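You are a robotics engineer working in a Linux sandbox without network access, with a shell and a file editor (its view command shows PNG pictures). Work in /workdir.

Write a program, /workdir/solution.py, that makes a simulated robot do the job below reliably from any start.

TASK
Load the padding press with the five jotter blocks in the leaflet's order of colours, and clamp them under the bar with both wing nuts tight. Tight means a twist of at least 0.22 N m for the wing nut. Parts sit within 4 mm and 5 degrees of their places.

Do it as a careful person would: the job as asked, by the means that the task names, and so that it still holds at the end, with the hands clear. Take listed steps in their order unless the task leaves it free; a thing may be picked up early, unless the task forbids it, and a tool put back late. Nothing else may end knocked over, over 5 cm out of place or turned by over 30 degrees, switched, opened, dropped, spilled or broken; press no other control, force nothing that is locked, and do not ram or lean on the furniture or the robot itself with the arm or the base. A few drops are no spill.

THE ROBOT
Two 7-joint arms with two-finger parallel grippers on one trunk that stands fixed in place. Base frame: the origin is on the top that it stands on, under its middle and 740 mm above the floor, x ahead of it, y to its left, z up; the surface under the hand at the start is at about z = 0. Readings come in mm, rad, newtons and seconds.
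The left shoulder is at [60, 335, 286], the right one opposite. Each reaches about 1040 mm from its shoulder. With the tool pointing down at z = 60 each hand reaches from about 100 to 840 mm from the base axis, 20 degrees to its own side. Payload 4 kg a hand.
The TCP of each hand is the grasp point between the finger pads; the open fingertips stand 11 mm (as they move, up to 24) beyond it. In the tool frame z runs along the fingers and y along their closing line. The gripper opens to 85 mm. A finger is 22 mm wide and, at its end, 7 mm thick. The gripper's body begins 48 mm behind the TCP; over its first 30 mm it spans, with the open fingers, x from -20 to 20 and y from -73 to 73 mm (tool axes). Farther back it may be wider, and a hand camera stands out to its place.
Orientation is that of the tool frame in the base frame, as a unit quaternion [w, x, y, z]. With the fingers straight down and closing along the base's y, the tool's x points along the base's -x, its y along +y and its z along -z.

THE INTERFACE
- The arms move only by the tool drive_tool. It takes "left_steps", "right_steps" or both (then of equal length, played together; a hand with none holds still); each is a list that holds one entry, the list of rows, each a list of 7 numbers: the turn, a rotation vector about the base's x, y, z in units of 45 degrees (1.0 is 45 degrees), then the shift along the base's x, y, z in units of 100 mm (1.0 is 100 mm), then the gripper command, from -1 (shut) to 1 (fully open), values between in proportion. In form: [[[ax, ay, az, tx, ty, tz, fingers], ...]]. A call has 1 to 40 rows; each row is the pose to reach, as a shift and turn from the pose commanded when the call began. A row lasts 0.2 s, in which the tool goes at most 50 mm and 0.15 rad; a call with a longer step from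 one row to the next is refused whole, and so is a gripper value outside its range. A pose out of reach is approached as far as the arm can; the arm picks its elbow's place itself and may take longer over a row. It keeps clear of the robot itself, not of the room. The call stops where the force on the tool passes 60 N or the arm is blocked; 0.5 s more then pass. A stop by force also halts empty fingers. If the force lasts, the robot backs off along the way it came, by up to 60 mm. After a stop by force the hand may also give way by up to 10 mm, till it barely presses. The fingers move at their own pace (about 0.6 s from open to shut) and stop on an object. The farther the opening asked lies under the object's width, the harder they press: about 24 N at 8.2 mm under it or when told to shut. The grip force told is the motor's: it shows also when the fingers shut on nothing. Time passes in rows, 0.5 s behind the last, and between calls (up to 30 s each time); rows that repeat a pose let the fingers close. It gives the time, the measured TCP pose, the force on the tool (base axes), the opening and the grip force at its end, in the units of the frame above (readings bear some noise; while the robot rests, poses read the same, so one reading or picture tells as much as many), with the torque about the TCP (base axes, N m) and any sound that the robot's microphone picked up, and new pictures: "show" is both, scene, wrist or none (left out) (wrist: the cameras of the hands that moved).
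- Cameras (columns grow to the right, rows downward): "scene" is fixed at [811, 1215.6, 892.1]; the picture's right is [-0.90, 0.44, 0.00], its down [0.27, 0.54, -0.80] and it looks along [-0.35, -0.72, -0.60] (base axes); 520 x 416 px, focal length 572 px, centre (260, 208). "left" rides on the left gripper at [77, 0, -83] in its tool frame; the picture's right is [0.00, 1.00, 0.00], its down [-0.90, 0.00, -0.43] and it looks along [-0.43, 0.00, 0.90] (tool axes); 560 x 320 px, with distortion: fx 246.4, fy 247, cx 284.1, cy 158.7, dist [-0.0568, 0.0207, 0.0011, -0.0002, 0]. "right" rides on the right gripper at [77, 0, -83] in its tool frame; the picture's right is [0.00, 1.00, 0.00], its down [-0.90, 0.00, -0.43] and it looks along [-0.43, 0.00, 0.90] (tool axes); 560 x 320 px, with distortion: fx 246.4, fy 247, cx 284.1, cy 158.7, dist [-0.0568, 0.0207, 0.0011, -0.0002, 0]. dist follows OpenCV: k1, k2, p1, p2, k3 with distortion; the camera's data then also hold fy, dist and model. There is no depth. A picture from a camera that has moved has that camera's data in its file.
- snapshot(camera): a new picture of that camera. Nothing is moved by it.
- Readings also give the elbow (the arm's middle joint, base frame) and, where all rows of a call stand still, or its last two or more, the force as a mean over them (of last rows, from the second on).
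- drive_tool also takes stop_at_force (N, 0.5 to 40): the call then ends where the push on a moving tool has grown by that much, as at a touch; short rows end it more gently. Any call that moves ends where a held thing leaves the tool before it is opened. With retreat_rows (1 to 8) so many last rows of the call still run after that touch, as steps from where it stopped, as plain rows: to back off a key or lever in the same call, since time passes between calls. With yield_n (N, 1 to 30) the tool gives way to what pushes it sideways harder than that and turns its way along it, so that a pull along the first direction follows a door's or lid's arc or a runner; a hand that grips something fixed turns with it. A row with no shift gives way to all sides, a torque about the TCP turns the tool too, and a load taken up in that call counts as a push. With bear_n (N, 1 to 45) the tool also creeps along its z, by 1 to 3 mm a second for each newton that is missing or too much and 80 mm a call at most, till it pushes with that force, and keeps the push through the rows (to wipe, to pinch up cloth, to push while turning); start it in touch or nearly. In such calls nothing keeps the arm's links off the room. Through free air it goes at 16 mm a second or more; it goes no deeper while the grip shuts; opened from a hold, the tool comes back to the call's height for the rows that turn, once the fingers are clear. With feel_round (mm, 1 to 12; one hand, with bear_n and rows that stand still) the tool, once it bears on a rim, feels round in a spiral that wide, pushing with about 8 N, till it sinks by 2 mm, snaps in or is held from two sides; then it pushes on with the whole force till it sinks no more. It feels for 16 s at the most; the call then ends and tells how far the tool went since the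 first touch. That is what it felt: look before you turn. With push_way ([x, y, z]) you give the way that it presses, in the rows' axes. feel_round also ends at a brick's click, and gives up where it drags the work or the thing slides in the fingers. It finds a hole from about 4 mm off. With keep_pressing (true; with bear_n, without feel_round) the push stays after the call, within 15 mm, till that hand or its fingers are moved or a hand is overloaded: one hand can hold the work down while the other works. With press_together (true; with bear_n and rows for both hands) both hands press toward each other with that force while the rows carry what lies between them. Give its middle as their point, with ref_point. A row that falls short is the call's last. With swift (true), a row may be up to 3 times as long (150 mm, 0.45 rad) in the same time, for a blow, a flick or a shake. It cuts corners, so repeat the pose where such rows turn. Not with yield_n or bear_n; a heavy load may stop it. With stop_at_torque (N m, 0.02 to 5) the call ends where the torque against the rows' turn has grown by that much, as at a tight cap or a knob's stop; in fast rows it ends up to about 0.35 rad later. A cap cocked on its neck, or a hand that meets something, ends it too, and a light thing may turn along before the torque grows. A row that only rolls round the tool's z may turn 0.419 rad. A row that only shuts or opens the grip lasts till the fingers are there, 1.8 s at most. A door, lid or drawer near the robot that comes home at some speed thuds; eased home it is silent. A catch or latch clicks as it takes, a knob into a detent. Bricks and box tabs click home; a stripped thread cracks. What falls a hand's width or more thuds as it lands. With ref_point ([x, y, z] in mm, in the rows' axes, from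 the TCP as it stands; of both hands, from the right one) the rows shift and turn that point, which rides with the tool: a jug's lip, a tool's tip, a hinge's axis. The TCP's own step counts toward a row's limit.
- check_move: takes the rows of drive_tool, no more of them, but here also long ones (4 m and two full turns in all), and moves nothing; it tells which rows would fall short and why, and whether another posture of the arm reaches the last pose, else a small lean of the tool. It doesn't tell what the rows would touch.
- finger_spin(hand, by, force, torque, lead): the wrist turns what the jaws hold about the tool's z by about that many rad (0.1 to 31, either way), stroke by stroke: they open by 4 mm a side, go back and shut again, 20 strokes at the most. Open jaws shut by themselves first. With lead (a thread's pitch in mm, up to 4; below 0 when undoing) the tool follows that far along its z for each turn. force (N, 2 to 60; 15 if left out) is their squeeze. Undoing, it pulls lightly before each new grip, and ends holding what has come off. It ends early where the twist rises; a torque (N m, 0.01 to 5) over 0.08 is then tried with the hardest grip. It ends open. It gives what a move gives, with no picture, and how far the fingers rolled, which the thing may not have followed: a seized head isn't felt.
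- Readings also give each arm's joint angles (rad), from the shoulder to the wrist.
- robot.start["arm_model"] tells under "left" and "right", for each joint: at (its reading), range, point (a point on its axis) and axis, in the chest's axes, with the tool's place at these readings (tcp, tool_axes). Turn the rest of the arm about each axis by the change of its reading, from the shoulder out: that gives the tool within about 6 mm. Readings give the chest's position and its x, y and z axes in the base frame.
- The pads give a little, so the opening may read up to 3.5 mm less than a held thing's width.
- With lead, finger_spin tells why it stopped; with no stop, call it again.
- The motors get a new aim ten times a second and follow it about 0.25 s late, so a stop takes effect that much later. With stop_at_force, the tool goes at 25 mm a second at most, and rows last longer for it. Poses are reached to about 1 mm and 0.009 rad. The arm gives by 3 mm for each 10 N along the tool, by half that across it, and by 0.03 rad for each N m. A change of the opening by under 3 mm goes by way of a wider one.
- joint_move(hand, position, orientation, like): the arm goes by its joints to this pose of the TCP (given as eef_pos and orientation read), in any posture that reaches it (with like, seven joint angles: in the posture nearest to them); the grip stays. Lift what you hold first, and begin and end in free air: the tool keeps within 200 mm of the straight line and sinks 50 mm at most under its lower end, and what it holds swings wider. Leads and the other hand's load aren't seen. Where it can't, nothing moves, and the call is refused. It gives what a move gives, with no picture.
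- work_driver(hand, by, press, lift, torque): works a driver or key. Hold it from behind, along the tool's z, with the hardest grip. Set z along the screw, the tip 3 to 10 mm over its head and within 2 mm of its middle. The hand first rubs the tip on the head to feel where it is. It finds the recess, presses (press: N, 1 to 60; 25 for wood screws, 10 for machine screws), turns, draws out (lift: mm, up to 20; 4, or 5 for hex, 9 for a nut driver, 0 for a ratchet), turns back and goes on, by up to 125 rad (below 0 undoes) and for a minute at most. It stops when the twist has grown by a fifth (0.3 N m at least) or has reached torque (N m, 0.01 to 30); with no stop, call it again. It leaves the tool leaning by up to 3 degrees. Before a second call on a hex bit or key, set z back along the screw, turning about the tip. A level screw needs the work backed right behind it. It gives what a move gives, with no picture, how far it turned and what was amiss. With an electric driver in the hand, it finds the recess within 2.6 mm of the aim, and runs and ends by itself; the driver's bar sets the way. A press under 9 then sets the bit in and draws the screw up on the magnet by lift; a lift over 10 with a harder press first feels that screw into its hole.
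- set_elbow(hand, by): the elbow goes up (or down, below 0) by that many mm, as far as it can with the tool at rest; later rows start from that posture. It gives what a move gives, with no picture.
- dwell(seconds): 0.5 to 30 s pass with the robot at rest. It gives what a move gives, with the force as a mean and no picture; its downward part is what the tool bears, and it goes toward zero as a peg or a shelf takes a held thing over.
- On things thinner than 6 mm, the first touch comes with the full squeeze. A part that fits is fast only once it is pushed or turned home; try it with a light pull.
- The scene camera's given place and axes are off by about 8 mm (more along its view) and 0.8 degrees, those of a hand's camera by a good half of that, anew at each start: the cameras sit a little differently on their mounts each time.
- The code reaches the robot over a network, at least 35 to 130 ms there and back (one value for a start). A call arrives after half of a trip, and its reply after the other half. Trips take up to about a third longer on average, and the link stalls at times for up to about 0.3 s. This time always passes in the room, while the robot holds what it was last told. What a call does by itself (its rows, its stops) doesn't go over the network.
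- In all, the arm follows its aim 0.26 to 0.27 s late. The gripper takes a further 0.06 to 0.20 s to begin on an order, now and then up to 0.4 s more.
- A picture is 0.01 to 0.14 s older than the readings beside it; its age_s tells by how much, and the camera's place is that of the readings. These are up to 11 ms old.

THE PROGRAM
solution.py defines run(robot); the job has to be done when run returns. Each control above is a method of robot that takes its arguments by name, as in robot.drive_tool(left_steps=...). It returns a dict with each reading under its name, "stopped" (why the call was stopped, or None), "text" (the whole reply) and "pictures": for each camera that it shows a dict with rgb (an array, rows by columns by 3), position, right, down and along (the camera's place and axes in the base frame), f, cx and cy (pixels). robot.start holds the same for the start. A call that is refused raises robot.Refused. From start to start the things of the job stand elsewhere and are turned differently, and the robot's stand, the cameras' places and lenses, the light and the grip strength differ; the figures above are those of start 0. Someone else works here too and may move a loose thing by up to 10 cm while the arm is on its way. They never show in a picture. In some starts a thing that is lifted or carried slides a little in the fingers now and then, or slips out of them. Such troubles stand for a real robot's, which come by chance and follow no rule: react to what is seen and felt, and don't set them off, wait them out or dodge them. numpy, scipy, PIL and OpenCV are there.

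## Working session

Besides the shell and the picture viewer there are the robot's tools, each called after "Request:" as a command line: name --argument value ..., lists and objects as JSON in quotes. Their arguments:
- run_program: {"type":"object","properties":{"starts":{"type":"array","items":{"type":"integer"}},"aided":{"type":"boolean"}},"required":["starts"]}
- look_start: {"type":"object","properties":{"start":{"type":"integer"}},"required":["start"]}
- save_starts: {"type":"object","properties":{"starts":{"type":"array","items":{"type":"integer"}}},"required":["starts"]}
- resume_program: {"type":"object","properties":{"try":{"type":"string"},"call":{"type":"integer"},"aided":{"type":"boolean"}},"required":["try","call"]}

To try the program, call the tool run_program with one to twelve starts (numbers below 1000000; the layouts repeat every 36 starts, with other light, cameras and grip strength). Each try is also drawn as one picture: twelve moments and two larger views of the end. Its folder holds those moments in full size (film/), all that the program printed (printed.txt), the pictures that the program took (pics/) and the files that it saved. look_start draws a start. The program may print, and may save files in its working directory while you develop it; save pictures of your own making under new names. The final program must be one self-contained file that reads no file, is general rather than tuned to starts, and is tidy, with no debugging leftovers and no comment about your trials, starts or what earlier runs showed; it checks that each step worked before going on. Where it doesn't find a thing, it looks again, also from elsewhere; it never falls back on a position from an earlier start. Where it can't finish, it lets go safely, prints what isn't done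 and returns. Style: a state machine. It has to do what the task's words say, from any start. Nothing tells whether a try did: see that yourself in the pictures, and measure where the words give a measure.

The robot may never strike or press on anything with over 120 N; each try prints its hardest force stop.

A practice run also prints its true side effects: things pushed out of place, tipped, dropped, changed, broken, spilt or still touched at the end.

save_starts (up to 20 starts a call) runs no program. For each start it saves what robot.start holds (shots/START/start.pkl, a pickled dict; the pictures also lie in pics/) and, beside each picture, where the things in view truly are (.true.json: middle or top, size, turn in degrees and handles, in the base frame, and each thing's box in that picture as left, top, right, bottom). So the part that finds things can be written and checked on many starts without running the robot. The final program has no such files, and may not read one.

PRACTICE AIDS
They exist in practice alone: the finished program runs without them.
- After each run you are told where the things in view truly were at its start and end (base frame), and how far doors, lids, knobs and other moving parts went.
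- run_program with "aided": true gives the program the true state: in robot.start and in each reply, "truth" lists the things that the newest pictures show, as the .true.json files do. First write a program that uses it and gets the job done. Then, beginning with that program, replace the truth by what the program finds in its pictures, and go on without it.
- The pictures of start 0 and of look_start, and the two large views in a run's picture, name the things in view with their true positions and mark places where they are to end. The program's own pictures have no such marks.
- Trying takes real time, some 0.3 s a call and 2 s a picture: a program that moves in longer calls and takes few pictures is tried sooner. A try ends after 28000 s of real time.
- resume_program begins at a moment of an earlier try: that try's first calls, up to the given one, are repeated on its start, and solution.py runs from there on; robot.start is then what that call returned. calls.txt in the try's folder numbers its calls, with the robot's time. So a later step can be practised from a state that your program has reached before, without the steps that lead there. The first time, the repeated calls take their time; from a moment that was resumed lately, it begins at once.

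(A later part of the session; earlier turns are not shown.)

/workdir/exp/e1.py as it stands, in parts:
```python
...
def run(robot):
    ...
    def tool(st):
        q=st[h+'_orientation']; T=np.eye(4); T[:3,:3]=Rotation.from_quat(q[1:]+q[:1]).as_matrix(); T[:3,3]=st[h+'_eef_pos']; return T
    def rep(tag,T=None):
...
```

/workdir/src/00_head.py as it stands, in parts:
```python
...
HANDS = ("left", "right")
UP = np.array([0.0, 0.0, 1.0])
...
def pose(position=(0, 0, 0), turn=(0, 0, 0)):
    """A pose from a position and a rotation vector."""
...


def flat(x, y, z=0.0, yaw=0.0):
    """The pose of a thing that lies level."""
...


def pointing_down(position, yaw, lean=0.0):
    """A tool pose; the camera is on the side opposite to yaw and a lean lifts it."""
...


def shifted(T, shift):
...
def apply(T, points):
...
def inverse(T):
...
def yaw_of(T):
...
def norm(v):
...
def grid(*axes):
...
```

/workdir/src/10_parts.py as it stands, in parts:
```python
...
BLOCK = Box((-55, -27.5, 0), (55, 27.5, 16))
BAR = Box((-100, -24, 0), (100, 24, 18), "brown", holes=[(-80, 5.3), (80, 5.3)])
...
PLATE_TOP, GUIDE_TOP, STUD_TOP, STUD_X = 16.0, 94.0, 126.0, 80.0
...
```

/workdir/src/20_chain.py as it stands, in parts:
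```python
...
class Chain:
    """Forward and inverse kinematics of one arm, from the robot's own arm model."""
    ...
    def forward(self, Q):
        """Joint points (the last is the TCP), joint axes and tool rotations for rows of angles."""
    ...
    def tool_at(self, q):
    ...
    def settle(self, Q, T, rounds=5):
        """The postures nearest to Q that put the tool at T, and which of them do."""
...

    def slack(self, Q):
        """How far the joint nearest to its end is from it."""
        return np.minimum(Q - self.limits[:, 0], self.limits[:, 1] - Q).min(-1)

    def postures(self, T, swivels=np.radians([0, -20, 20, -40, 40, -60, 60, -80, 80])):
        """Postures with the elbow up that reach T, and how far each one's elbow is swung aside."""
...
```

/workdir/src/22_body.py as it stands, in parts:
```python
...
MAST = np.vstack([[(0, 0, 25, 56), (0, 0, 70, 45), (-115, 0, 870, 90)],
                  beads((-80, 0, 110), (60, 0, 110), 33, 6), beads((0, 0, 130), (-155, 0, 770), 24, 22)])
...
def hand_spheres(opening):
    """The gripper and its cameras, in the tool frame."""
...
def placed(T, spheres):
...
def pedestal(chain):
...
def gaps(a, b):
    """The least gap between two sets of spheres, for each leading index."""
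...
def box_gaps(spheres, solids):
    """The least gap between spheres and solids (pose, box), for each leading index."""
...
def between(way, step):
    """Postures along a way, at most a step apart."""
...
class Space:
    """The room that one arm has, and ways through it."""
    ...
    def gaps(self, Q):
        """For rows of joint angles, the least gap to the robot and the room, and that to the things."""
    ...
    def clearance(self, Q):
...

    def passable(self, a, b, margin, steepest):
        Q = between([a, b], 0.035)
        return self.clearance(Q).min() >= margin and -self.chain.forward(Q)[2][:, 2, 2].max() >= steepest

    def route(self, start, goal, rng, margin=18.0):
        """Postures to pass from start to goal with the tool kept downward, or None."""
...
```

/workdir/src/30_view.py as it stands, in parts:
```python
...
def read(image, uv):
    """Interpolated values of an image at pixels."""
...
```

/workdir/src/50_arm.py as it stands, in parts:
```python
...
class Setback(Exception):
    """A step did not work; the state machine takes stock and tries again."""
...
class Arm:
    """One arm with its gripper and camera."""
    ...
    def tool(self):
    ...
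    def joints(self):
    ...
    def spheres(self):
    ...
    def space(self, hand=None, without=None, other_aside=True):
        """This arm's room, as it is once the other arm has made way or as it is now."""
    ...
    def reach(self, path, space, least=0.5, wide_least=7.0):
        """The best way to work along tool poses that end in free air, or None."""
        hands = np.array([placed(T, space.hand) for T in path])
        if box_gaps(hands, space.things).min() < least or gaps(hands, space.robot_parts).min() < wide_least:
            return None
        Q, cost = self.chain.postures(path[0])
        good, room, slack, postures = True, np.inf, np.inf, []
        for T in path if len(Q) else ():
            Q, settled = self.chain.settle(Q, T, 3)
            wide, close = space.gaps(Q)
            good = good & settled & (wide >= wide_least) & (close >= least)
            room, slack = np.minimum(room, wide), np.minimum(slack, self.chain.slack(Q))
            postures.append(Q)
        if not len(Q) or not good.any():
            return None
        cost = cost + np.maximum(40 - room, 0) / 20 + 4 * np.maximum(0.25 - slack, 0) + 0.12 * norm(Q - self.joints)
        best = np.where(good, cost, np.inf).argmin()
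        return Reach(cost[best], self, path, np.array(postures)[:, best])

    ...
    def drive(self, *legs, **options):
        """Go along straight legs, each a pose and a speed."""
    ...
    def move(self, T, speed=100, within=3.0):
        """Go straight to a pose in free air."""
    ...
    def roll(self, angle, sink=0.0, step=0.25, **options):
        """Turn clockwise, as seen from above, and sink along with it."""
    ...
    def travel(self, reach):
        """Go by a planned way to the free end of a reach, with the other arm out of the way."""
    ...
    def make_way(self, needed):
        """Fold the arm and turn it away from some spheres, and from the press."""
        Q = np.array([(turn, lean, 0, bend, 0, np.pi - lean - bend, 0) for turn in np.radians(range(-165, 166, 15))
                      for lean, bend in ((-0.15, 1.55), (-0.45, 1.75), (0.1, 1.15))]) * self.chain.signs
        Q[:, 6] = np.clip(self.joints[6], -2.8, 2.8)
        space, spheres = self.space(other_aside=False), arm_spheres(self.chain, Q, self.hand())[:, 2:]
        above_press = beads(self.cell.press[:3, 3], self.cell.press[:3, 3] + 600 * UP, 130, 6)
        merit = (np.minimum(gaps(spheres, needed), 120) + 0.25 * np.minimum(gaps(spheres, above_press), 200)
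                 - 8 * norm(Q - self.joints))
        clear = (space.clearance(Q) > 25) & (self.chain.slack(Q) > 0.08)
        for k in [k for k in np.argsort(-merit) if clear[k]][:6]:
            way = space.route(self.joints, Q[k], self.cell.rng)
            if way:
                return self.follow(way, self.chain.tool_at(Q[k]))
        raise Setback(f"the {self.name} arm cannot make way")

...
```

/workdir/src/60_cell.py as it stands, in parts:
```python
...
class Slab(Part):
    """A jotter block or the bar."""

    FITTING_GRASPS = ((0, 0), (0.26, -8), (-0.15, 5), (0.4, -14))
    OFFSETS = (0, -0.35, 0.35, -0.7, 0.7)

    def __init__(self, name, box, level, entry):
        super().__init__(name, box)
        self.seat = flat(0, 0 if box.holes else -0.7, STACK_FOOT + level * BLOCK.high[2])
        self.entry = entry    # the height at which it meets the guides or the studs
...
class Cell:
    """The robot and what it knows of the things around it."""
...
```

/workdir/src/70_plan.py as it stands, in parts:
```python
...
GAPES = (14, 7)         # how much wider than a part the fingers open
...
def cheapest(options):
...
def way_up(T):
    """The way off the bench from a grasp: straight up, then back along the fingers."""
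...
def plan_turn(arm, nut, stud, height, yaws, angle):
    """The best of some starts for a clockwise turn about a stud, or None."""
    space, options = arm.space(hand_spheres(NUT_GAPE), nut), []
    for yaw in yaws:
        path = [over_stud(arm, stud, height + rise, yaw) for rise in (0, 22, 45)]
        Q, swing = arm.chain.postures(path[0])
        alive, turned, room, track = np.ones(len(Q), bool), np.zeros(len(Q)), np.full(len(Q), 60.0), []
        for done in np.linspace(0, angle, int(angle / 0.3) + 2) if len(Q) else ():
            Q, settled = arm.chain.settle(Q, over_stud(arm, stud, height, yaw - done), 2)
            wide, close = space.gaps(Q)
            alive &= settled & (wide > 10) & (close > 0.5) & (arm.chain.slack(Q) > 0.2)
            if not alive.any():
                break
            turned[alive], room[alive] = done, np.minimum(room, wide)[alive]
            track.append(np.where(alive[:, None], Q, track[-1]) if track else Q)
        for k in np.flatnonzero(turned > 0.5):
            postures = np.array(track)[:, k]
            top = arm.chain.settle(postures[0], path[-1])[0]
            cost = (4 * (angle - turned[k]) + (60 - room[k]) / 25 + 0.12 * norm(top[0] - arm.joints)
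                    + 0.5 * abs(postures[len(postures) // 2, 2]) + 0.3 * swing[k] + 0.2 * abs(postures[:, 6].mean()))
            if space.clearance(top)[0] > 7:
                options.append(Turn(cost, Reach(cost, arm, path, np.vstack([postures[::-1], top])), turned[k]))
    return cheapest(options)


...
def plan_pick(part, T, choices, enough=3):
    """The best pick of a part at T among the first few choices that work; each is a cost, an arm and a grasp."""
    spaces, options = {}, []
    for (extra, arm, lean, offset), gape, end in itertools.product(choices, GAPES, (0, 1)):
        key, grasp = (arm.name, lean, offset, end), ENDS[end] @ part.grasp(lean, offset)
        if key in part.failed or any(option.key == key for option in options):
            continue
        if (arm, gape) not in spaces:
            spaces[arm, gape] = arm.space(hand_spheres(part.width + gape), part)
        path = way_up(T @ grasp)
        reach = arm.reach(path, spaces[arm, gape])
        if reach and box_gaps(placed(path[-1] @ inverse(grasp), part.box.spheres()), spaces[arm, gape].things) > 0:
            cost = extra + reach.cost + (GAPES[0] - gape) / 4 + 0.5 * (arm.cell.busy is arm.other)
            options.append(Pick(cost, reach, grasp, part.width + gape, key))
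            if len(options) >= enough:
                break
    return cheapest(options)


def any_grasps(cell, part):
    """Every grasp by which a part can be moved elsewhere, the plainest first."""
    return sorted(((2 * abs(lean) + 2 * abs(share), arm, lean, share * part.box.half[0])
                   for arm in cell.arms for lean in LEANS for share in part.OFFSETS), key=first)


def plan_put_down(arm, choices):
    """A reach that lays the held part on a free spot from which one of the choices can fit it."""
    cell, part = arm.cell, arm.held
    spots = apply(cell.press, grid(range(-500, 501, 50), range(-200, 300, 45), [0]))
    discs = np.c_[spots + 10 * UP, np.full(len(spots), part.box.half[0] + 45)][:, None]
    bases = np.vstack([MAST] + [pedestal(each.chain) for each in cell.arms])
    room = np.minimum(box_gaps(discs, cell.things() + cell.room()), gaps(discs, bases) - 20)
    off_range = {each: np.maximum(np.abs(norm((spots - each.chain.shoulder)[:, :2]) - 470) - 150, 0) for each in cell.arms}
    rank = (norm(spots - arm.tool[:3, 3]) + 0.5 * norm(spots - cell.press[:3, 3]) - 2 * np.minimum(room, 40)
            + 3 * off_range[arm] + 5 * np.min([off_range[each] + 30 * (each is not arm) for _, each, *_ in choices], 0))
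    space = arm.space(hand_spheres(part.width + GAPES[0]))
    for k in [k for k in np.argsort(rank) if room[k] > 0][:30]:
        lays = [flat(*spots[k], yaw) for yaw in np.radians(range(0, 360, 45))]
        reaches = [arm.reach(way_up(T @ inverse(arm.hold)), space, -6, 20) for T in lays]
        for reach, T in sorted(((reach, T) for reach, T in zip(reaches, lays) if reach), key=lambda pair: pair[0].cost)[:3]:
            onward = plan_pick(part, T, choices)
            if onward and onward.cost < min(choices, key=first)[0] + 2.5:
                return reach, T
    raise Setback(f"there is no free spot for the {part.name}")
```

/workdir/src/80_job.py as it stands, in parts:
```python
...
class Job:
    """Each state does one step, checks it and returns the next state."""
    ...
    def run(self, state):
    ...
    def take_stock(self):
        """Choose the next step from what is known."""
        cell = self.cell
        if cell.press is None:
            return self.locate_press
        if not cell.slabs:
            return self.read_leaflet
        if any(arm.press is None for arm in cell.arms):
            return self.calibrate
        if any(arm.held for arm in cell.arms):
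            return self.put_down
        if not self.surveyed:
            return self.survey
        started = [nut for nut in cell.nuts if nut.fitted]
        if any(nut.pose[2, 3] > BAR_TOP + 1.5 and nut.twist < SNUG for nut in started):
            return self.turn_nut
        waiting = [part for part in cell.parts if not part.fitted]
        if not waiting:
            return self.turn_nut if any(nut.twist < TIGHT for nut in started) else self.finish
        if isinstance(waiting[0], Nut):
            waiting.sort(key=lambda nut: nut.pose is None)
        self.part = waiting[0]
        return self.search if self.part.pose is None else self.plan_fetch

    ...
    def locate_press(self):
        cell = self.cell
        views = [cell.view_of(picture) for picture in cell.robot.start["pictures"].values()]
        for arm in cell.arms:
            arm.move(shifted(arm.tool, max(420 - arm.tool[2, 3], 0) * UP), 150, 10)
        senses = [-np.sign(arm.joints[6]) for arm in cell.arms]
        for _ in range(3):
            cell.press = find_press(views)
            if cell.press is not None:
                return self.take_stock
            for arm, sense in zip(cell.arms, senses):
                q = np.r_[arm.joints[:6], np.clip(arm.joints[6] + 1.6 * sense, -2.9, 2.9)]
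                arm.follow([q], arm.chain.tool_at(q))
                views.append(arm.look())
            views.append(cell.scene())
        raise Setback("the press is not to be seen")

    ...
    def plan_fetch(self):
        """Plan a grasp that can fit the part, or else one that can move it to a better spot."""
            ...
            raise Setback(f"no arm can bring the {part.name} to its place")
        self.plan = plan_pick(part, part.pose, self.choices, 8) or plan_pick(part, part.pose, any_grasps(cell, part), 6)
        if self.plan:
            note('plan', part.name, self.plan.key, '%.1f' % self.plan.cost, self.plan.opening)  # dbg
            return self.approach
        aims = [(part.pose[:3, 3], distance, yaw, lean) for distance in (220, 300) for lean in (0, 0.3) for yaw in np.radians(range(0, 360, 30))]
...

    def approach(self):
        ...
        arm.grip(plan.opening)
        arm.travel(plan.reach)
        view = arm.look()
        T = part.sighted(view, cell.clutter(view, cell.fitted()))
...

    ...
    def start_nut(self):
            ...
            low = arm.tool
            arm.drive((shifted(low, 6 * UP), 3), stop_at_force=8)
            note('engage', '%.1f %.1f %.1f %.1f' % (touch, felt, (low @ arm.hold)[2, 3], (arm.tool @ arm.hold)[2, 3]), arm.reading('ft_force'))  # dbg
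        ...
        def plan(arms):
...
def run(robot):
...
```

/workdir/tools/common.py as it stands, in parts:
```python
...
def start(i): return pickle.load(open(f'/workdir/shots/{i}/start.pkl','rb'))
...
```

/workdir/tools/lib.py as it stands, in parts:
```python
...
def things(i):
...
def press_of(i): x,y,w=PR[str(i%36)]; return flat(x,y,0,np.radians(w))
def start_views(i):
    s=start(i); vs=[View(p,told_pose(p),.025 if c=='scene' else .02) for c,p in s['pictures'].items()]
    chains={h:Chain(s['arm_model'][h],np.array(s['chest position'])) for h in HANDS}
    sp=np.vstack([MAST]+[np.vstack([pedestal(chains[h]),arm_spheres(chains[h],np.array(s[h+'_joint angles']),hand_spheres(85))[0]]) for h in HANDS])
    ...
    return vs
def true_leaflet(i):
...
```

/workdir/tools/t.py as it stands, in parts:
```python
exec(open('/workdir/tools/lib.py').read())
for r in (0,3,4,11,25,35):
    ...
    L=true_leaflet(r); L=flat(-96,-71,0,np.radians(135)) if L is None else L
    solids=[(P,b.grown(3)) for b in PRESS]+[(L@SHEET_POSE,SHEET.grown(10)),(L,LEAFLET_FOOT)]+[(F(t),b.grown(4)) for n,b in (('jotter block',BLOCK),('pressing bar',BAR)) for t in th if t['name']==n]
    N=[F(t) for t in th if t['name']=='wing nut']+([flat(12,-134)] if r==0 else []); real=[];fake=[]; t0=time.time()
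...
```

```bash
                cell.lose(nut, expected[:3, 3])
                raise Setback("the nut is gone from its stud")
            nut.pose = turned_like(flat(*expected[:3, 3], yaw_of(T)), expected)
            if apart(nut.pose, expected)[1] < 0.2:
                break
        yaw = yaw_of(turned_like(nut.pose, turn.reach.path[0] @ ENDS[1]))
        while self.stroke(arm, nut, yaw, turn.angle, limit) and nut.pose[2, 3] > floor:
            arm.roll(-turn.angle)
        arm.drive((shifted(arm.tool, 45 * UP), 80))
        if others and nut.pose[2, 3] <= floor:
            self.setbacks += 10
            raise Setback("the nut turns on without getting tight")
        return self.take_stock

    @staticmethod
    def stroke(arm, nut, yaw, angle, limit):
        """Grip a nut, turn it and let go; tells whether it ran freely for half a turn."""
        height = nut.pose[2, 3]
        arm.move(over_stud(arm, nut.stud, height, yaw), 60, 0.7)
        idle = arm.reading("moment")[2]
        arm.grip(0)
        if abs(arm.width - nut.width) > 3.5:
            raise Setback("the fingers did not close on the nut's hub")
        done, start = 0.0, yaw_of(arm.tool)
        for _ in range(6):
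            twist = max(arm.reading("moment")[2] - idle, 0)
            if twist >= limit or done > angle - 0.1:
                break
            step = 0.08 if height < BAR_TOP + 1.3 or nut.twist > SNUG / 2 else 0.25
            arm.roll(angle - done, (angle - done) / (2 * np.pi) * PITCH, step, stop_at_torque=max(limit + 0.04 - twist, 0.1))
            done = (start - yaw_of(arm.tool) + 1) % (2 * np.pi) - 1
        nut.twist = max(arm.reading("moment")[2] - idle, 0)
        nut.pose = flat(*nut.pose[:2, 3], height - done / (2 * np.pi) * PITCH, yaw - done)
        note('STROKE', nut.stud, 'h %.2f done %.2f twist %.2f' % (nut.pose[2, 3], done, nut.twist))  # dbg
        arm.grip(NUT_GAPE)
        return nut.twist < SNUG * 0.6 and done > np.pi - 0.15

    # ---- ending

    def clear_hands(self):
        for arm in self.cell.arms:
            try:
                if arm.tool[2, 3] < 260:
                    arm.drive((shifted(arm.tool, (260 - arm.tool[2, 3]) * UP), 100))
            except Setback as setback:
                print(f"The {arm.name} hand is not lifted: {setback}.")

    def finish(self):
        self.clear_hands()
        twists = " and ".join(f"{nut.twist:.2f}" for nut in self.cell.nuts)
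        print(f"Done: the blocks are clamped under the bar, and the nuts stood {twists} N m.")

    def give_up(self):
        cell = self.cell
        for arm in cell.arms:
            for step in (self.put_down, lambda: arm.lower((shifted(arm.tool, -arm.tool[2, 3] * UP), 100)), lambda: arm.let_go(85)):
                try:
                    if arm.held:
                        step()
                except Setback as setback:
                    print(f"Setback: {setback}.")
        self.clear_hands()
        undone = [f"the {part.name} is not in its place" for part in cell.parts if not part.fitted]
        undone += ["a wing nut is not tight" for nut in cell.nuts if nut.fitted and nut.twist < TIGHT]
        print("Not done:", "; ".join(undone if cell.slabs else ["nothing is loaded"]) + ".")


def run(robot):
    job = Job(robot)
    job.run(job.take_stock)
E
python3 - <<'E'
def sub(f,a,b,n=1):
    s=open(f).read(); assert a in s,(f,a); open(f,'w').write(s.replace(a,b,n))
sub('/workdir/src/80_job.py',"turn.reach.path[0] @ nut.grasp(0, 0).T.round()[:4, :4] if False else ","")
sub('/workdir/src/60_cell.py','''else None


class Nut(Part):''','''else None

    def in_hand(self, arm):
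        """Its pose in the tool frame, as it may have slid in the fingers."""
        view, T = arm.look(), arm.tool @ arm.hold
        if self.box.holes:
            rims = np.vstack([circle(radius, self.box.high[2], 24) + [(x, 0, 0), (0, 0, 0)] for x, radius in self.box.holes])
            poses = nudged(T, grid(np.arange(-15, 15.1, 0.5), [0], [0], [0]))
            T = poses[outline_match(view, rims, poses).argmax()]
        T, _, share, count = fit([view], [self.box], T, (6, 0, 3, 0, 0.1, 0), reaches=(14, 10, 7, 5) + FINE)
        note('in hand', rel(arm.tool @ arm.hold, T), '%.2f' % share, count)  # dbg
        return inverse(arm.tool) @ T if share > 0.5 else arm.hold


class Nut(Part):''')
sub('/workdir/src/60_cell.py','''else None


class Cell:''','''else None

    def in_hand(self, arm):
        view, T = arm.look(), arm.tool @ arm.hold
        view.hidden[:] = 0
        found, hub, wings = fit_nut([view], T, (4, 0, 0), 0)
        note('in hand', rel(T, found), '%.2f %.2f' % (hub, wings))  # dbg
        return arm.hold


class Cell:''')
E
cat > exp/debug.py <<'E'


import time, pickle, io, os, traceback
np.set_printoptions(suppress=True, precision=2, linewidth=170)
LOG = None; COUNT = [0]; SHOTS = []; RESUME = None
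def note(*a):
    global LOG
    LOG = LOG or open('log.txt', 'w'); print(*a, file=LOG, flush=True)
def rel(A, B):
    D = inverse(A) @ B; return '[%.1f %.1f %.1f | %.1f %.1f %.1f]' % (*D[:3, 3], *np.degrees(turn_between(np.eye(4), D)))
class _P(pickle.Pickler):
    def persistent_id(s, o):
        if isinstance(o, type) and globals().get(o.__name__) is o and o.__module__ == Job.__module__: return o.__name__
        if o is s.robot: return 'robot'
class _U(pickle.Unpickler):
    def persistent_load(s, k): return s.robot if k == 'robot' else globals()[k]
def checkpoint(job, state):
    note('== %s  call %d  t %.0f' % (state.__name__, COUNT[0], job.cell.readings['time']), job.part.name if job.part else '')
    if state.__name__ in ('take_stock', 'plan_fetch'): return
    r = job.cell.readings; job.cell.readings = {k: v for k, v in r.items() if k != 'pictures'}
    with open('state_%d.pkl' % COUNT[0], 'wb') as f:
        p = _P(f); p.robot = job.cell.robot; p.dump((job, state.__name__))
    job.cell.readings = r
def load_state(f, robot=None):
    u = _U(open(f, 'rb')); u.robot = robot; return u.load()
_call, _picture, _view_of = Cell.call, Cell.picture, Cell.view_of
def call(self, name, **kw):
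    COUNT[0] += 1; r = _call(self, name, **kw)
    h = kw.get('hand') or ('left' if 'left_steps' in kw else 'right')
    extra = ' '.join(l for l in r.get('text', '').split('\n') if not l.startswith(('left_', 'right_', 'time', 'chest', 'stopped')) and 'joints allow' not in l)
    note('  #%d %.1f' % (COUNT[0], r['time']), name[:5], h[0], np.array(r[h + '_eef_pos']), 'F', np.array(r[h + '_ft_force']), 'M', np.array(r[h + '_moment']), 'w', r[h + '_grip_width'],
         ('off %.2f' % np.abs(np.array(r[h + '_joint angles']) - kw['like']).max()) if 'like' in kw else '', (r['stopped'] or '').split('; the commanded')[0][:200], extra.strip()[:300])
    return r
def picture(self, camera):
    COUNT[0] += 1; return _picture(self, camera)
def view_of(self, picture, T=None, error=0.025):
    v = _view_of(self, picture, T, error); note('  #%d picture %d' % (COUNT[0], len(SHOTS)))
    SHOTS.append(dict(picture={k: (cv2.imencode('.png', x)[1] if k == 'rgb' else x) for k, x in picture.items()}, pose=v.pose, error=error, call=COUNT[0], spheres=np.vstack([MAST] + [a.spheres() for a in self.arms]),
                      tools=[a.tool for a in self.arms], holds=[a.hold if a.held else None for a in self.arms]))
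    return v
Cell.call, Cell.picture, Cell.view_of = call, picture, view_of
def run(robot):
    t0 = time.process_time()
    try:
        if RESUME:
            job, state = load_state(RESUME, robot); job.cell.readings = robot.start; COUNT[0] = int(RESUME.split('_')[-1][:-4])
        else:
            job, state = Job(robot), 'take_stock'
        job.run(getattr(job, state))
    except Exception:
        print(traceback.format_exc()[-900:])
    finally:
        pickle.dump(SHOTS, open('shots.pkl', 'wb')); print('cpu %.0f calls %d' % (time.process_time() - t0, COUNT[0]))
E
tools/build.sh exp/debug.py
```

```text
1881 solution.py
```

```bash
cd /workdir; cat > tools/fake.py <<'E'
"""A kinematic stand-in with true poses: checks the planner only."""
exec(open('/workdir/tools/lib.py').read())
VERB=len(sys.argv)<=2
def note(*a):
    if VERB: print('   ',*a)
def rel(A,B): return ''
LOGS=[]
def checkpoint(job,state):
    n=state.__name__; note('==',n,'t %.0f cpu %.0f'%(job.cell.readings['time'],time.process_time()))
    if n=='pick': k=job.plan.key; LOGS.append(k[0][0].upper()+('' if k[1] in(0,.26) and abs(k[2])<9 else '(%.2f,%d)'%k[1:3]))
    if n=='put_down': LOGS.append('>')
    if n=='turn_nut': LOGS.append('t')
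class Fake:
    class Refused(Exception): pass
    def __init__(s,i):
        s.start=start(i); s.r=dict(s.start); s.ch={h:Chain(s.start['arm_model'][h],np.array(s.start['chest position'])) for h in HANDS}
    def put(s,h,q,dt):
        T=s.ch[h].tool_at(q); s.r=dict(s.r,stopped=None); s.r[h+'_joint angles']=list(q); s.r[h+'_eef_pos']=list(T[:3,3]); s.r[h+'_orientation']=list(np.roll(Rotation.from_matrix(T[:3,:3]).as_quat(),1)); s.r['time']+=dt; return s.r
    def joint_move(s,hand,position,orientation,like): return s.put(hand,np.array(like),.7+np.abs(np.array(like)-s.r[hand+'_joint angles']).max()/.35)
    def drive_tool(s,**kw):
        h='left' if 'left_steps' in kw else 'right'; q=np.array(s.r[h+'_joint angles']); T0=s.ch[h].tool_at(q); rows=kw[h+'_steps'][0]; a=job.cell.arms[HANDS.index(h)]
        assert len(rows)<=40,len(rows)
        if a.held and isinstance(a.held,Nut) and kw.get('stop_at_force')==8: rows=[]
        for row in rows:
            T=pose(T0[:3,3]+100*np.array(row[3:6]),np.array(row[:3])*np.pi/4); T[:3,:3]=T[:3,:3]@T0[:3,:3]; q=s.ch[h].settle(q,T,2)[0][0]
        turning=job.state=='turn_nut'
        s.r[h+'_grip_width']=a.opening or (18 if turning else job.part.width)
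        s.r[h+'_moment']=[0,0,.4 if 'stop_at_torque' in kw and T[2,3]<141.5 else 0]
        return s.put(h,q,.6+.2*len(rows))
Arm.look=lambda s:None; Cell.notice=lambda s,v:None; Cell.clutter=lambda s,v,p:None
for C in (Slab,Nut): C.sighted=lambda s,v,so:s.pose; C.refined=lambda s,v,T,so:T; C.in_hand=lambda s,a:a.hold
def check_slab(s): s.part.fitted=True; return s.take_stock
Job.check_slab=check_slab; fit_nut=lambda v,T,*a:(T,1,1)
_c=checkpoint
def checkpoint(j,st): j.state=st.__name__; _c(j,st)
for i in map(int,sys.argv[1:]):
    LOGS.clear(); t0=time.process_time(); job=Job(Fake(i)); job.state=''; c=job.cell; c.press=press_of(i); c.leaflet=true_leaflet(i); job.surveyed=True
    if c.leaflet is None: c.leaflet=flat(-96,-71,0,np.radians(135))
    th=things(i); F=lambda n:[flat(*t['centre'][:2],0,np.radians(t['yaw'])) for t in th if t['name']==n]
    c.slabs=[Slab('b%d'%k,BLOCK,k,GUIDE_TOP) for k in range(5)]+[Slab('bar',BAR,5,STUD_TOP)]
    spare=[c.press@flat(x,-120) for x in (-400,380,440)]
    for p,T in zip(c.parts,(F('jotter block')+spare)[:5]+F('pressing bar')+(F('wing nut')+spare[1:])[:2]): p.pose=T
    for a in c.arms: a.press=c.press; a.move(shifted(a.tool,max(420-a.tool[2,3],0)*UP))
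    import io,contextlib; out=io.StringIO()
    with contextlib.redirect_stdout(sys.stdout if VERB else out):
        try: job.run(job.take_stock)
        except Exception as e:
            import traceback; print(traceback.format_exc()[-700:])
    print(i,''.join(LOGS),'t%.0f cpu%.0f'%(c.readings['time'],time.process_time()-t0),*[l[:70] for l in dict.fromkeys(out.getvalue().split('\n')) if not l.startswith('Done')][:5],flush=True)
E
time python3 tools/fake.py 3 | tail -70 | cut -c1-150
```

```text
    hover 
    == pick t 118 cpu 10
    == seat_slab t 125 cpu 10
    lowered 
    == check_slab t 142 cpu 10
    == take_stock t 142 cpu 10
    == plan_fetch t 142 cpu 10
    plan b4 ('left', 0.4, -14, 0) 5.5 69.0
    == approach t 142 cpu 11
    hover 
    == pick t 160 cpu 11
    == seat_slab t 167 cpu 12
    lowered 
    == check_slab t 195 cpu 13
    == take_stock t 195 cpu 13
    == plan_fetch t 195 cpu 13
    plan bar ('left', 0, 0, 0) 0.3 62.0
    == approach t 195 cpu 14
    hover 
    == pick t 201 cpu 14
    == seat_slab t 208 cpu 14
    lowered 
    == check_slab t 221 cpu 15
    == take_stock t 221 cpu 15
    == plan_fetch t 221 cpu 15
    plan wing nut ('left', -0.3, np.float64(0.0), 0) 1.0 32.0
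    == approach t 221 cpu 18
    hover 
    == pick t 236 cpu 18
    == put_down t 243 cpu 18
    put down at 
    == take_stock t 255 cpu 19
    == plan_fetch t 255 cpu 19
    plan wing nut ('left', 0, 0, 0) 0.5 32.0
    == approach t 255 cpu 22
    hover 
    == pick t 257 cpu 22
    == start_nut t 264 cpu 22
    engage 118.5 118.5 118.5 118.5 [ 0.2  0.7 -0.7]
    == take_stock t 285 cpu 25
    == turn_nut t 285 cpu 25
    on stud  1.00 1.00
    STROKE -80.0 h 117.88 done 3.14 twist 0.00
    STROKE -80.0 h 117.25 done 3.14 twist 0.00
    STROKE -80.0 h 116.63 done 3.14 twist 0.00
    == take_stock t 329 cpu 26
    == plan_fetch t 329 cpu 26
    plan wing nut ('left', 0, 0, 0) 9.2 32.0
    == approach t 329 cpu 27
    hover 
    == pick t 339 cpu 27
    == start_nut t 346 cpu 27
    engage 118.5 118.5 118.5 118.5 [ 0.2  0.7 -0.7]
    == take_stock t 364 cpu 28
    == turn_nut t 364 cpu 28
    on stud  1.00 1.00
    STROKE 80.0 h 117.87 done 3.14 twist 0.00
    STROKE 80.0 h 117.25 done 3.14 twist 0.00
    STROKE 80.0 h 116.62 done 3.14 twist 0.00
    STROKE 80.0 h 116.00 done 3.14 twist 0.00
    STROKE 80.0 h 115.37 done 3.14 twist 0.40
    == take_stock t 444 cpu 29
    == turn_nut t 444 cpu 29
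    on stud  1.00 1.00
    STROKE -80.0 h 116.00 done 3.14 twist 0.00
    STROKE -80.0 h 115.38 done 3.14 twist 0.40
    == take_stock t 486 cpu 30
    == finish t 486 cpu 30
Done: the blocks are clamped under the bar, and the nuts stood 0.40 and 0.40 N m.
3 LLRRL(0.40,-14)LL(-0.30,0)>LtLtt t488 cpu29 
real	0m31.691s
user	0m29.654s
sys	0m0.433s
```

```bash
cd /workdir; export OMP_NUM_THREADS=1 OPENBLAS_NUM_THREADS=1; time (python3 tools/fake.py $(seq 0 17) > /tmp/f1 2>&1 & python3 tools/fake.py $(seq 18 35) > /tmp/f2 2>&1; wait); cat /tmp/f1 /tmp/f2 | cut -c1-330
```

```text
Still running in the background as job /tmp/bash_jobs.1000/839fc73cec2e (pid 3417).
```

```bash
cat /tmp/f1 /tmp/f2 | cut -c1-330
```

```text
0 RRLLLLLt t284 cpu123 Setback: no viewpoint can be reached. Not done: the wing nut is not in its place; a wing nut is not tight. 
1 LLLLRRRtL(-0.15,0)>Lttttttttttt t598 cpu32 
2 LRLL(0.30,0)>LLR(0.40,-14)RtR>Ltt t506 cpu24 
3 LLRRL(0.40,-14)LL(-0.30,0)>LtLtt t488 cpu28 
4 RR(-0.30,0)>RRRRR>R>R>R>R>R>R>R>RR(-0.30,0)>RtttR(-0.30,0)>Ltttttt t854 cpu213 Setback: the right arm finds no way. 
5 LLLLLR(0.00,-35)>>>>>>>>>>>>>>>>>>>>>>>>>>>>>> t214 cpu26 Setback: there is no free spot for the bar. Not done: the bar is not in its place; the wing nut is not in its plac 
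6 R t60 cpu268 Setback: the right arm finds no way. Not done: the b1 is not in its place; the b2 is not in its place; the  
7 RRLLLLRtLtt t489 cpu44 
8 LL(-0.15,0)>LR(-0.15,5)RRRLtLtt t488 cpu28 
9 RR(0.90,0)>RLLLRRtR(-0.45,0)>Ltt t527 cpu27 
10 LLLLLLR(-0.30,0)>RtLtt t469 cpu26 
18 LR(0.75,19)>RLLLRRtR>Ltt t493 cpu33 
19 RRLRL(0.40,-14)LL(-0.30,0)>LttRttttt t524 cpu38 
20 RLLLLL t232 cpu111 Setback: no viewpoint can be reached. Not done: the wing nut is not in its place; the wing nut is not in its 
21 LL(0.40,-14)LLLRRtR(-0.45,0)>Ltt t494 cpu25 
22 LLLLLLRtR>Ltt t512 cpu24 
23 L(-0.30,0)>RRLLLLLtRtt t445 cpu30 
24 LLRRRLRtLttttttt t499 cpu43 
25 RR(-0.30,0)>RRRLLRtL(-0.60,0)>Ltt t503 cpu55 
26 RRRLLLRt t321 cpu74 Setback: no viewpoint can be reached. Not done: the wing nut is not in its place; a wing nut is not tight. 
27 LLLLLLL(-0.75,0)>LtR(-0.15,0)>Rtt t500 cpu39 
28 RLLLL(-0.75,0)>LL(0.00,70)>LLttRttttt t552 cpu37 
29 LR(-0.75,0)>RLLLRRtR(-0.30,0)>Ltt t529 cpu35 
30 RRLR(-0.15,5)RRRtRtt t463 cpu22 
31 LR(-0.75,0)>RLLLRRtR>Ltt t528 cpu19 
32 LLRLRRR(-0.45,0)>RttR(-0.30,0)>Rttttttt t587 cpu25 
33 LLR(0.45,19)>RLLLLttRttttt t513 cpu21 
34 LLR(-0.15,5)LLL t293 cpu115 Setback: no grasp reaches the wing nut. Not done: the wing nut is not in its place; the wing nut is not in its 
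Traceback (most recent call last):
  File "/workdir/tools/fake.py", line 43, in <module>
    for a in c.arms: a.press=c.press; a.move(shifted(a.tool,max(420-a.tool[2,3],0)*UP))
                                      ~~~~~~^^^^^^^^^^^^^^^^^^^^^^^^^^^^^^^^^^^^^^^^^^^
  File "<string>", line 950, in move
Setback: the left hand falls short of its aim
```

```bash
cd /workdir; kill -- -$(cat /tmp/bash_jobs.1000/839fc73cec2e/pid); python3 - <<'E'
s=open('src/22_body.py').read()
i=s.index('    def passable')
s=s[:i]+'''    def route(self, start, goal, rng):
        """Postures to pass from start to goal, with a wide berth if there is such a way; or None."""
        ends = np.array([start, goal])
        at_ends = self.clearance(ends) - 2
        upright = min(0.75, -self.chain.forward(ends)[2][:, 2, 2].max() - 0.05)
        for margin, samples in ((22, 120), (10, 500)):
            def free_part(a, b):
                Q = between([a, b], 0.035)
                needed = np.minimum((at_ends + margin * norm(Q[:, None] - ends)).min(1), margin)
                free = (self.clearance(Q) >= needed) & (-self.chain.forward(Q)[2][:, 2, 2] >= upright)
                return Q if free.all() else Q[:free.argmin()], free.all()

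            way = grow_trees(start, goal, free_part, itertools.islice(self.samples(ends, rng), samples))
            if way:
                return shortened(way, free_part)[1:]
        return None

    def samples(self, ends, rng):
        """Postures with the tool downward: above the two ends at first, then ever farther afield."""
        tools = [self.chain.tool_at(q) for q in ends]
        for rise, near in itertools.product((70, 160), (0, 1)):
            yield self.chain.settle(ends[near], shifted(tools[near], rise * UP))[0][0]
        for attempt in range(3000):
            spread, near = min(attempt / 80, 1.0), attempt // 2 % 2
            position = tools[near][:3, 3] + (tools[1 - near] - tools[near])[:3, 3] * rng.uniform(0, spread)
            position += rng.normal(0, 40 + 170 * spread, 3) * (1, 1, 0) + UP * rng.uniform(0, 100 + 250 * spread)
            yaw = yaw_of(tools[near]) + np.pi + rng.normal(0, 0.4 + 1.6 * spread)
            Q, _ = self.chain.postures(pointing_down(position, yaw, rng.normal(0, 0.2)), rng.normal(0, 0.5, 2))
            if len(Q):
                yield Q[norm(Q - ends[near]).argmin()]


def grow_trees(start, goal, free_part, samples):
    """Grow ways from both ends toward the samples till they meet."""
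    def extend(tree, target):
        way = min(tree, key=lambda way: norm((way[-1] - target) * (2, 2, 1, 1.5, 0.7, 0.7, 0.4)))
        Q, whole = free_part(way[-1], target)
        if whole or len(Q) > 4:
            tree.append(way + [target if whole else Q[-3]])
        return whole

    trees = [[[start]], [[goal]]]
    for count, sample in enumerate(itertools.chain([start], samples), 1):
        extend(trees[count % 2], sample)
        if extend(trees[1 - count % 2], trees[count % 2][-1][-1]):
            return trees[0][-1] + trees[1][-1][-2::-1]
    return None


def shortened(way, free_part):
    """The way without the postures that can be cut across."""
    kept, k = [way[0]], 0
    while k < len(way) - 1:
        k = next((j for j in range(len(way) - 1, k + 1, -1) if free_part(way[k], way[j])[1]), k + 1)
        kept.append(way[k])
    return kept
'''
open('src/22_body.py','w').write(s)
def sub(f,a,b,n=1):
    s=open(f).read(); assert a in s,(f,a); open(f,'w').write(s.replace(a,b,n))
sub('src/80_job.py',"arm.move(shifted(arm.tool, max(420 - arm.tool[2, 3], 0) * UP), 150, 10)","arm.drive((shifted(arm.tool, max(380 - arm.tool[2, 3], 0) * UP), 150))")
sub('tools/fake.py',"a.move(shifted(a.tool,max(420-a.tool[2,3],0)*UP))","a.drive((shifted(a.tool,max(380-a.tool[2,3],0)*UP),150))")
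sub('tools/fake.py',"spare=[c.press@flat(x,-120) for x in (-400,380,440)]","spare=[c.press@flat(x,y) for x,y in ((-480,200),(420,150),(480,60))]")
sub('tools/fake.py',"VERB=len","MOST_SETBACKS=3\nVERB=len")
E
export OMP_NUM_THREADS=1 OPENBLAS_NUM_THREADS=1; (timeout 280 python3 tools/fake.py 6 > /tmp/f1 2>&1 & timeout 280 python3 tools/fake.py 24 > /tmp/f2 2>&1; wait); grep -v "take_stock\|hover\|lowered\|check_sl" /tmp/f1 | tail -40 | cut -c1-150;  grep "STROKE\|turn_nut" /tmp/f2 | cut -c1-100
```

```text
    == plan_fetch t 2 cpu 1
    plan b0 ('right', 0.26, -8, 1) 1.8 69.0
    == approach t 2 cpu 2
    == pick t 5 cpu 2
    == seat_slab t 12 cpu 2
    == plan_fetch t 31 cpu 3
    plan b1 ('right', 0.26, -8, 0) 4.3 69.0
    == approach t 31 cpu 4
Setback: the right arm finds no way.
    SETBACK the right arm finds no way
    == back_off t 32 cpu 34
    == plan_fetch t 32 cpu 34
    plan b1 ('right', 0.26, -8, 0) 4.3 69.0
    == approach t 32 cpu 35
Setback: the right arm finds no way.
    SETBACK the right arm finds no way
    == back_off t 33 cpu 60
    == plan_fetch t 33 cpu 60
    plan b1 ('right', 0.26, -8, 0) 4.3 69.0
    == approach t 33 cpu 61
Setback: the right arm finds no way.
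    SETBACK the right arm finds no way
    == give_up t 34 cpu 89
Not done: the b1 is not in its place; the b2 is not in its place; the b3 is not in its place; the b4 is not in its place; the bar is not in its place;
6 R t35 cpu88 
    == turn_nut t 228 cpu 24
    STROKE -80.0 h 117.88 done 3.14 twist 0.00
    STROKE -80.0 h 117.25 done 3.14 twist 0.00
    STROKE -80.0 h 116.63 done 3.14 twist 0.00
    == turn_nut t 327 cpu 32
    STROKE 80.0 h 117.93 done 2.86 twist 0.00
    == turn_nut t 346 cpu 33
    STROKE 80.0 h 117.36 done 2.86 twist 0.00
    == turn_nut t 364 cpu 33
    STROKE 80.0 h 116.85 done 2.57 twist 0.00
    == turn_nut t 383 cpu 34
    STROKE 80.0 h 116.34 done 2.57 twist 0.00
    == turn_nut t 399 cpu 35
    STROKE -80.0 h 116.00 done 3.14 twist 0.00
    STROKE -80.0 h 115.38 done 3.14 twist 0.40
    == turn_nut t 447 cpu 43
    STROKE 80.0 h 115.83 done 2.57 twist 0.00
    == turn_nut t 480 cpu 45
    STROKE 80.0 h 115.32 done 2.57 twist 0.40
```

```bash
cd /workdir; python3 - <<'E'
def sub(f,a,b,n=1):
    s=open(f).read(); assert a in s,(f,a); open(f,'w').write(s.replace(a,b,n))
sub('src/20_chain.py','''    def slack(''','''    def folded(self, turn, lean, roll):
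        """A posture with the tool downward and near the shoulder; the farther back the lean, the nearer."""
        bend = 1.4 - 0.9 * lean
        return np.r_[turn, np.array([lean, 0, bend, 0, np.pi - lean - bend]) * self.signs[1:6], roll]

    def slack(''')
sub('src/22_body.py','''        for attempt in range(3000):
''','''        for lean, near in itertools.product((-0.2, -0.55), (0, 1)):
            yield self.chain.folded(ends[near, 0], lean, ends[near, 6])
        for attempt in range(3000):
            if attempt % 5 == 4:
                yield self.chain.folded(*rng.uniform((-3, -0.7, -3), (3, 0.1, 3)))
''')
sub('src/22_body.py','above the two ends at first, then ever farther afield','above the two ends and folded at first, then ever farther afield')
s=open('src/50_arm.py').read()
i=s.index('        Q = np.array([(turn, lean'); j=s.index('        space, spheres = self.space(other_aside=False)')
s=s[:i]+'''        roll = np.clip(self.joints[6], -2.8, 2.8)
        Q = np.array([self.chain.folded(turn, lean, roll) for turn in np.radians(range(-165, 166, 15)) for lean in (0.1, -0.2, -0.55)])
'''+s[j:]
open('src/50_arm.py','w').write(s)
E
cat > tools/t.py <<'E'
import sys; sys.argv=['x']
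exec(open('/workdir/tools/fake.py').read())
i=24; job=Job(Fake(i)); c=job.cell; c.press=press_of(i); c.leaflet=true_leaflet(i)
for a in c.arms: a.press=c.press
print(c.arms[0].chain.signs)
for a in c.arms:
  for yaw in range(0,360,40):
    t=plan_turn(a,c.nuts[0],80,117,[np.radians(yaw)],np.pi)
    print(a.name,yaw,t and ('%.1f %.2f'%(t.cost,t.angle),t.reach.postures[-2],t.reach.postures[0]))
E
python3 tools/t.py; timeout 280 python3 tools/fake.py 6 4
```

```text
[-1.  1.  1.  1.  1.  1.  1.]
left 0 ('9.1 1.43', array([ 0.02,  1.16, -1.76,  2.08,  1.12,  1.53,  1.01]), array([ 0.1 ,  1.38, -1.96,  2.08,  1.2 ,  1.81,  2.31]))
left 40 ('7.9 1.43', array([ 0.88,  0.31,  0.  ,  2.1 , -0.  ,  0.73,  1.57]), array([ 0.61,  0.33, -0.34,  2.09,  0.16,  0.74,  2.82]))
left 80 ('5.5 2.00', array([ 0.88,  0.31,  0.  ,  2.1 , -0.  ,  0.73,  0.87]), array([ 0.5 ,  0.35, -0.48,  2.09,  0.24,  0.75,  2.62]))
left 120 ('3.1 2.57', array([ 0.88,  0.31,  0.  ,  2.1 , -0.  ,  0.73,  0.17]), array([ 0.39,  0.38, -0.63,  2.09,  0.32,  0.77,  2.4 ]))
left 160 ('2.9 2.57', array([ 0.88,  0.31,  0.  ,  2.1 , -0.  ,  0.73, -0.53]), array([ 0.39,  0.38, -0.63,  2.09,  0.32,  0.77,  1.7 ]))
left 200 ('2.7 2.57', array([ 0.88,  0.31,  0.  ,  2.1 , -0.  ,  0.73, -1.22]), array([ 0.39,  0.38, -0.63,  2.09,  0.32,  0.77,  1.  ]))
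left 240 ('2.8 2.57', array([ 0.88,  0.31,  0.  ,  2.1 , -0.  ,  0.73, -1.92]), array([ 0.39,  0.38, -0.63,  2.09,  0.32,  0.77,  0.31]))
left 280 ('2.9 2.57', array([ 0.88,  0.31,  0.  ,  2.1 , -0.  ,  0.73, -2.62]), array([ 0.39,  0.38, -0.63,  2.09,  0.32,  0.77, -0.39]))
left 320 ('10.4 1.14', array([ 0.02,  1.16, -1.76,  2.08,  1.12,  1.53,  1.71]), array([ 0.08,  1.34, -1.92,  2.08,  1.19,  1.75,  2.74]))
right 0 ('6.0 2.00', array([ 0.36,  1.22, -1.65,  1.7 ,  1.21,  1.6 ,  1.06]), array([ 0.37,  0.98, -1.35,  1.7 ,  0.99,  1.31, -0.78]))
right 40 ('6.1 2.00', array([ 0.36,  1.22, -1.65,  1.7 ,  1.21,  1.6 ,  1.76]), array([ 0.37,  0.98, -1.35,  1.7 ,  0.99,  1.31, -0.09]))
right 80 ('6.3 2.00', array([ 0.36,  1.22, -1.65,  1.7 ,  1.21,  1.6 ,  2.45]), array([ 0.37,  0.98, -1.35,  1.7 ,  0.99,  1.31,  0.61]))
right 120 ('10.3 0.86', array([ 1.07,  0.52,  0.  ,  1.73, -0.  ,  0.89, -2.12]), array([ 1.23,  0.53,  0.23,  1.74, -0.14,  0.9 , -2.85]))
right 160 ('7.9 1.43', array([ 1.07,  0.52,  0.  ,  1.73, -0.  ,  0.89, -1.42]), array([ 1.33,  0.54,  0.38,  1.74, -0.24,  0.91, -2.63]))
right 200 ('6.5 1.71', array([ 1.07,  0.52,  0.  ,  1.73, -0.  ,  0.89, -0.73]), array([ 1.38,  0.55,  0.45,  1.74, -0.29,  0.92, -2.17]))
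right 240 ('6.3 1.71', array([ 1.07,  0.52,  0.  ,  1.73, -0.  ,  0.89, -0.03]), array([ 1.38,  0.55,  0.45,  1.74, -0.29,  0.92, -1.47]))
right 280 ('6.1 1.71', array([1.07, 0.52, 0.  , 1.73, 0.  , 0.89, 0.67]), array([ 1.38,  0.55,  0.45,  1.74, -0.29,  0.92, -0.78]))
right 320 ('6.2 1.71', array([1.07, 0.52, 0.  , 1.73, 0.  , 0.89, 1.37]), array([ 1.38,  0.55,  0.45,  1.74, -0.29,  0.92, -0.08]))
6 R t35 cpu61 Setback: the right arm finds no way. Not done: the b1 is not in its place; the b2 is not in its place; the  
4 RR(-0.30,0)>RRRRRR(-0.30,0)>RtttR(-0.30,0)>Ltttttt t639 cpu44 
```

```bash
cd /workdir; sed -i 's/yaw - done), 2)/yaw - done), 3)/' src/70_plan.py; cat > tools/t.py <<'E'
import sys; sys.argv=['x','6']
src=open('/workdir/tools/fake.py').read(); i=src.index('for i in map(int')
exec(src[:i]); VERB=False
_r=Space.route
def route(s,a,b,rng):
    t=time.process_time(); w=_r(s,a,b,rng)
    if w is None or time.process_time()-t>2:
        print('route',w is not None,a,b,s.gaps(np.array([a,b])),s.chain.tool_at(a)[:3,3],s.chain.tool_at(b)[:3,3])
        for lean in (-.2,-.55,-.8): print(lean,s.clearance(np.array([s.chain.folded(t,lean,a[6]) for t in np.arange(-3,3.1,.3)])).round())
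    if w is None: sys.exit()
    return w
Space.route=route
exec(src[i:])
E
python3 tools/t.py
```

```text
(no output)
```

```bash
cd /workdir; sed -i "s/^exec(src\[i:\])/exec(src[i:].replace('sys.stdout if VERB else out','sys.stdout'))/" tools/t.py; python3 tools/t.py
```

```text
route False [ 1.61  0.37  0.2   1.84 -0.39  0.82  1.18] [-0.99 -1.31 -1.69  0.54 -1.09  1.81 -1.87] (array([53.22, 16.72]), array([84.45, 97.78])) [ 47.33 128.66 193.6 ] [-111.39  291.7   131.08]
-0.2 [ -88. -107. -102.  -97.  -70.  -21.   44.   78.   77.   78.   65.   52.   45.   46.   54.   69.   46.   45.   69.    8.  -50.]
-0.55 [ 22.  24.  37.  37.  43.  43.  43.  43.  43.  21. -31. -69. -89. -90. -71. -34.  17.  43.  43.  43.  33.]
-0.8 [ -36.  -36.  -36.  -36.  -36.  -36.  -36.  -36.  -36.  -36.  -89. -141. -169. -171. -146.  -96.  -36.  -36.  -36.  -36.  -36.]
```

```bash
cd /workdir; python3 - <<'E'
def sub(f,a,b,n=1):
    s=open(f).read(); assert a in s,(f,a); open(f,'w').write(s.replace(a,b,n))
sub('src/50_arm.py','Q, cost = self.chain.postures(path[0])','Q, swing = self.chain.postures(path[0])')
sub('src/50_arm.py','''        cost = cost + np.maximum(40 - room, 0) / 20 + 4 * np.maximum(0.25 - slack, 0) + 0.12 * norm(Q - self.joints)
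''','''        cost = (1.5 * swing ** 2 + 0.5 * (Q[:, 1] * self.chain.signs[1] < -0.7) + np.maximum(40 - room, 0) / 20
                + 4 * np.maximum(0.25 - slack, 0) + 0.12 * norm(Q - self.joints))
''')
sub('src/70_plan.py','if key in part.failed or any','if key in part.failed or arm.name in part.failed or any')
s=open('src/70_plan.py').read()
i=s.index('def plan_put_down')
s=s[:i]+'''def plan_put_down(arm, choices):
    """A reach that lays the held part on a free spot from which one of the choices can fit it, and that spot."""
    cell, part = arm.cell, arm.held
    lays = [flat(*spot, yaw) for spot in apply(cell.press, grid(range(-500, 501, 50), range(-200, 300, 45), [0]))
            for yaw in np.radians(range(0, 360, 45))]
    spots, shapes = np.array(lays)[:, :3, 3], np.array([placed(T, part.box.spheres()[::3]) for T in lays])
    bases = np.vstack([MAST] + [pedestal(each.chain) for each in cell.arms])
    room = np.minimum(box_gaps(shapes, cell.things()) - 40, np.minimum(box_gaps(shapes, cell.room()), gaps(shapes, bases)) - 60)
    off_range = {each: np.maximum(np.abs(norm((spots - each.chain.shoulder)[:, :2]) - 470) - 150, 0) for each in cell.arms}
    rank = (norm(spots - arm.tool[:3, 3]) + 0.5 * norm(spots - cell.press[:3, 3]) - 2 * np.minimum(room, 50)
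            + 3 * off_range[arm] + 5 * np.min([off_range[each] + 30 * (each is not arm) for _, each, *_ in choices], 0))
    space, options = arm.space(hand_spheres(part.width + GAPES[0])), []
    for k in [k for k in np.argsort(rank + cell.rng.uniform(0, 60, len(rank))) if room[k] > 0][:400]:
        reach = arm.reach(way_up(lays[k] @ inverse(arm.hold)), space, -6, 15)
        onward = reach and plan_pick(part, lays[k], choices, 1)
        if onward:
            options.append((reach.cost + 1.5 * onward.cost + rank[k] / 300, reach, lays[k]))
        if len(options) == 10:
            break
    if not options:
        raise Setback(f"there is no free spot for the {part.name}")
    return cheapest(options)[1:]
'''
open('src/70_plan.py','w').write(s)
sub('src/80_job.py','''        self.plan = plan_pick(part, part.pose, self.choices, 8) or plan_pick(part, part.pose, any_grasps(cell, part), 6)
''','''        self.plan = plan_pick(part, part.pose, self.choices, 8)
        if not self.plan or self.plan.cost > self.choices[0][0] + DETOUR:
            self.plan = cheapest([self.plan, plan_pick(part, part.pose, any_grasps(cell, part, self.choices[0][0] + DETOUR), 8)])
''')
sub('src/70_plan.py','def any_grasps(cell, part):','def any_grasps(cell, part, extra):')
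sub('src/70_plan.py','((2 * abs(lean) + 2 * abs(share), arm','((extra + abs(lean) + 1.5 * abs(share), arm')
sub('src/70_plan.py',"HOVER = ","DETOUR = 1.5            # what it costs to lay a part down and pick it up afresh\nHOVER = ")
sub('src/80_job.py','''        arm.travel(plan.reach)
        view''','''        part.failed.add(arm.name)
        arm.travel(plan.reach)
        part.failed.remove(arm.name)
        view''')
E
export OMP_NUM_THREADS=1 OPENBLAS_NUM_THREADS=1; (timeout 560 python3 tools/fake.py 6 4 5 24 1 11 12 13 14 > /tmp/f1 2>&1 & timeout 560 python3 tools/fake.py 35 34 32 0 20 26 15 16 17 > /tmp/f2 2>&1; wait); cat /tmp/f1 /tmp/f2 | cut -c1-250
```

```text
6 RR>RRRRRL(-0.75,0)>LtL(0.90,0)>Rtt t536 cpu72 
4 RR(-0.45,0)>RRRRRR(-0.30,0)>RtR(0.15,0)>Rtt t543 cpu79 
5 LLLLLR(-0.15,-35)>RRtRtt t459 cpu36 
24 LLRRRLLtL>Rtt t461 cpu23 
1 LLLLRRLtL(-0.15,0)>Ltt t477 cpu21 
11 LLLLLL t184 cpu28 Setback: no grasp reaches the wing nut. Not done: the wing nut is not in its place; the wing nut is not in its 
12 LRLLLRL(-0.15,0)>LtR>Ltt t476 cpu43 
13 LRRRRLLtLtt t442 cpu34 
14 LLLRRLRtR(0.90,0)>Ltt t490 cpu34 
35 LL(0.00,-38)>LLRRRRtRtt t482 cpu49 
34 LLR(-0.15,5)LLL t220 cpu30 Setback: no grasp reaches the wing nut. Not done: the wing nut is not in its place; the wing nut is not in its 
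32 LLRLRL(-0.30,0)>LR(-0.60,0)>RtR(-0.30,0)>Rtt t521 cpu55 
0 RRLLLLLtLtt t412 cpu40 
20 LL(0.40,-14)LLLLRtL(-0.15,0)>Rtt t450 cpu28 
26 RRRLLLLtRtt t428 cpu19 
15 LRLLLRR(-0.45,0)>RtR>Ltt t467 cpu30 
16 LRLLRR(-0.60,0)>RRtR>Ltt t469 cpu34 
17 L(-0.75,0)>LLRLLLLtRtt t448 cpu36 
```

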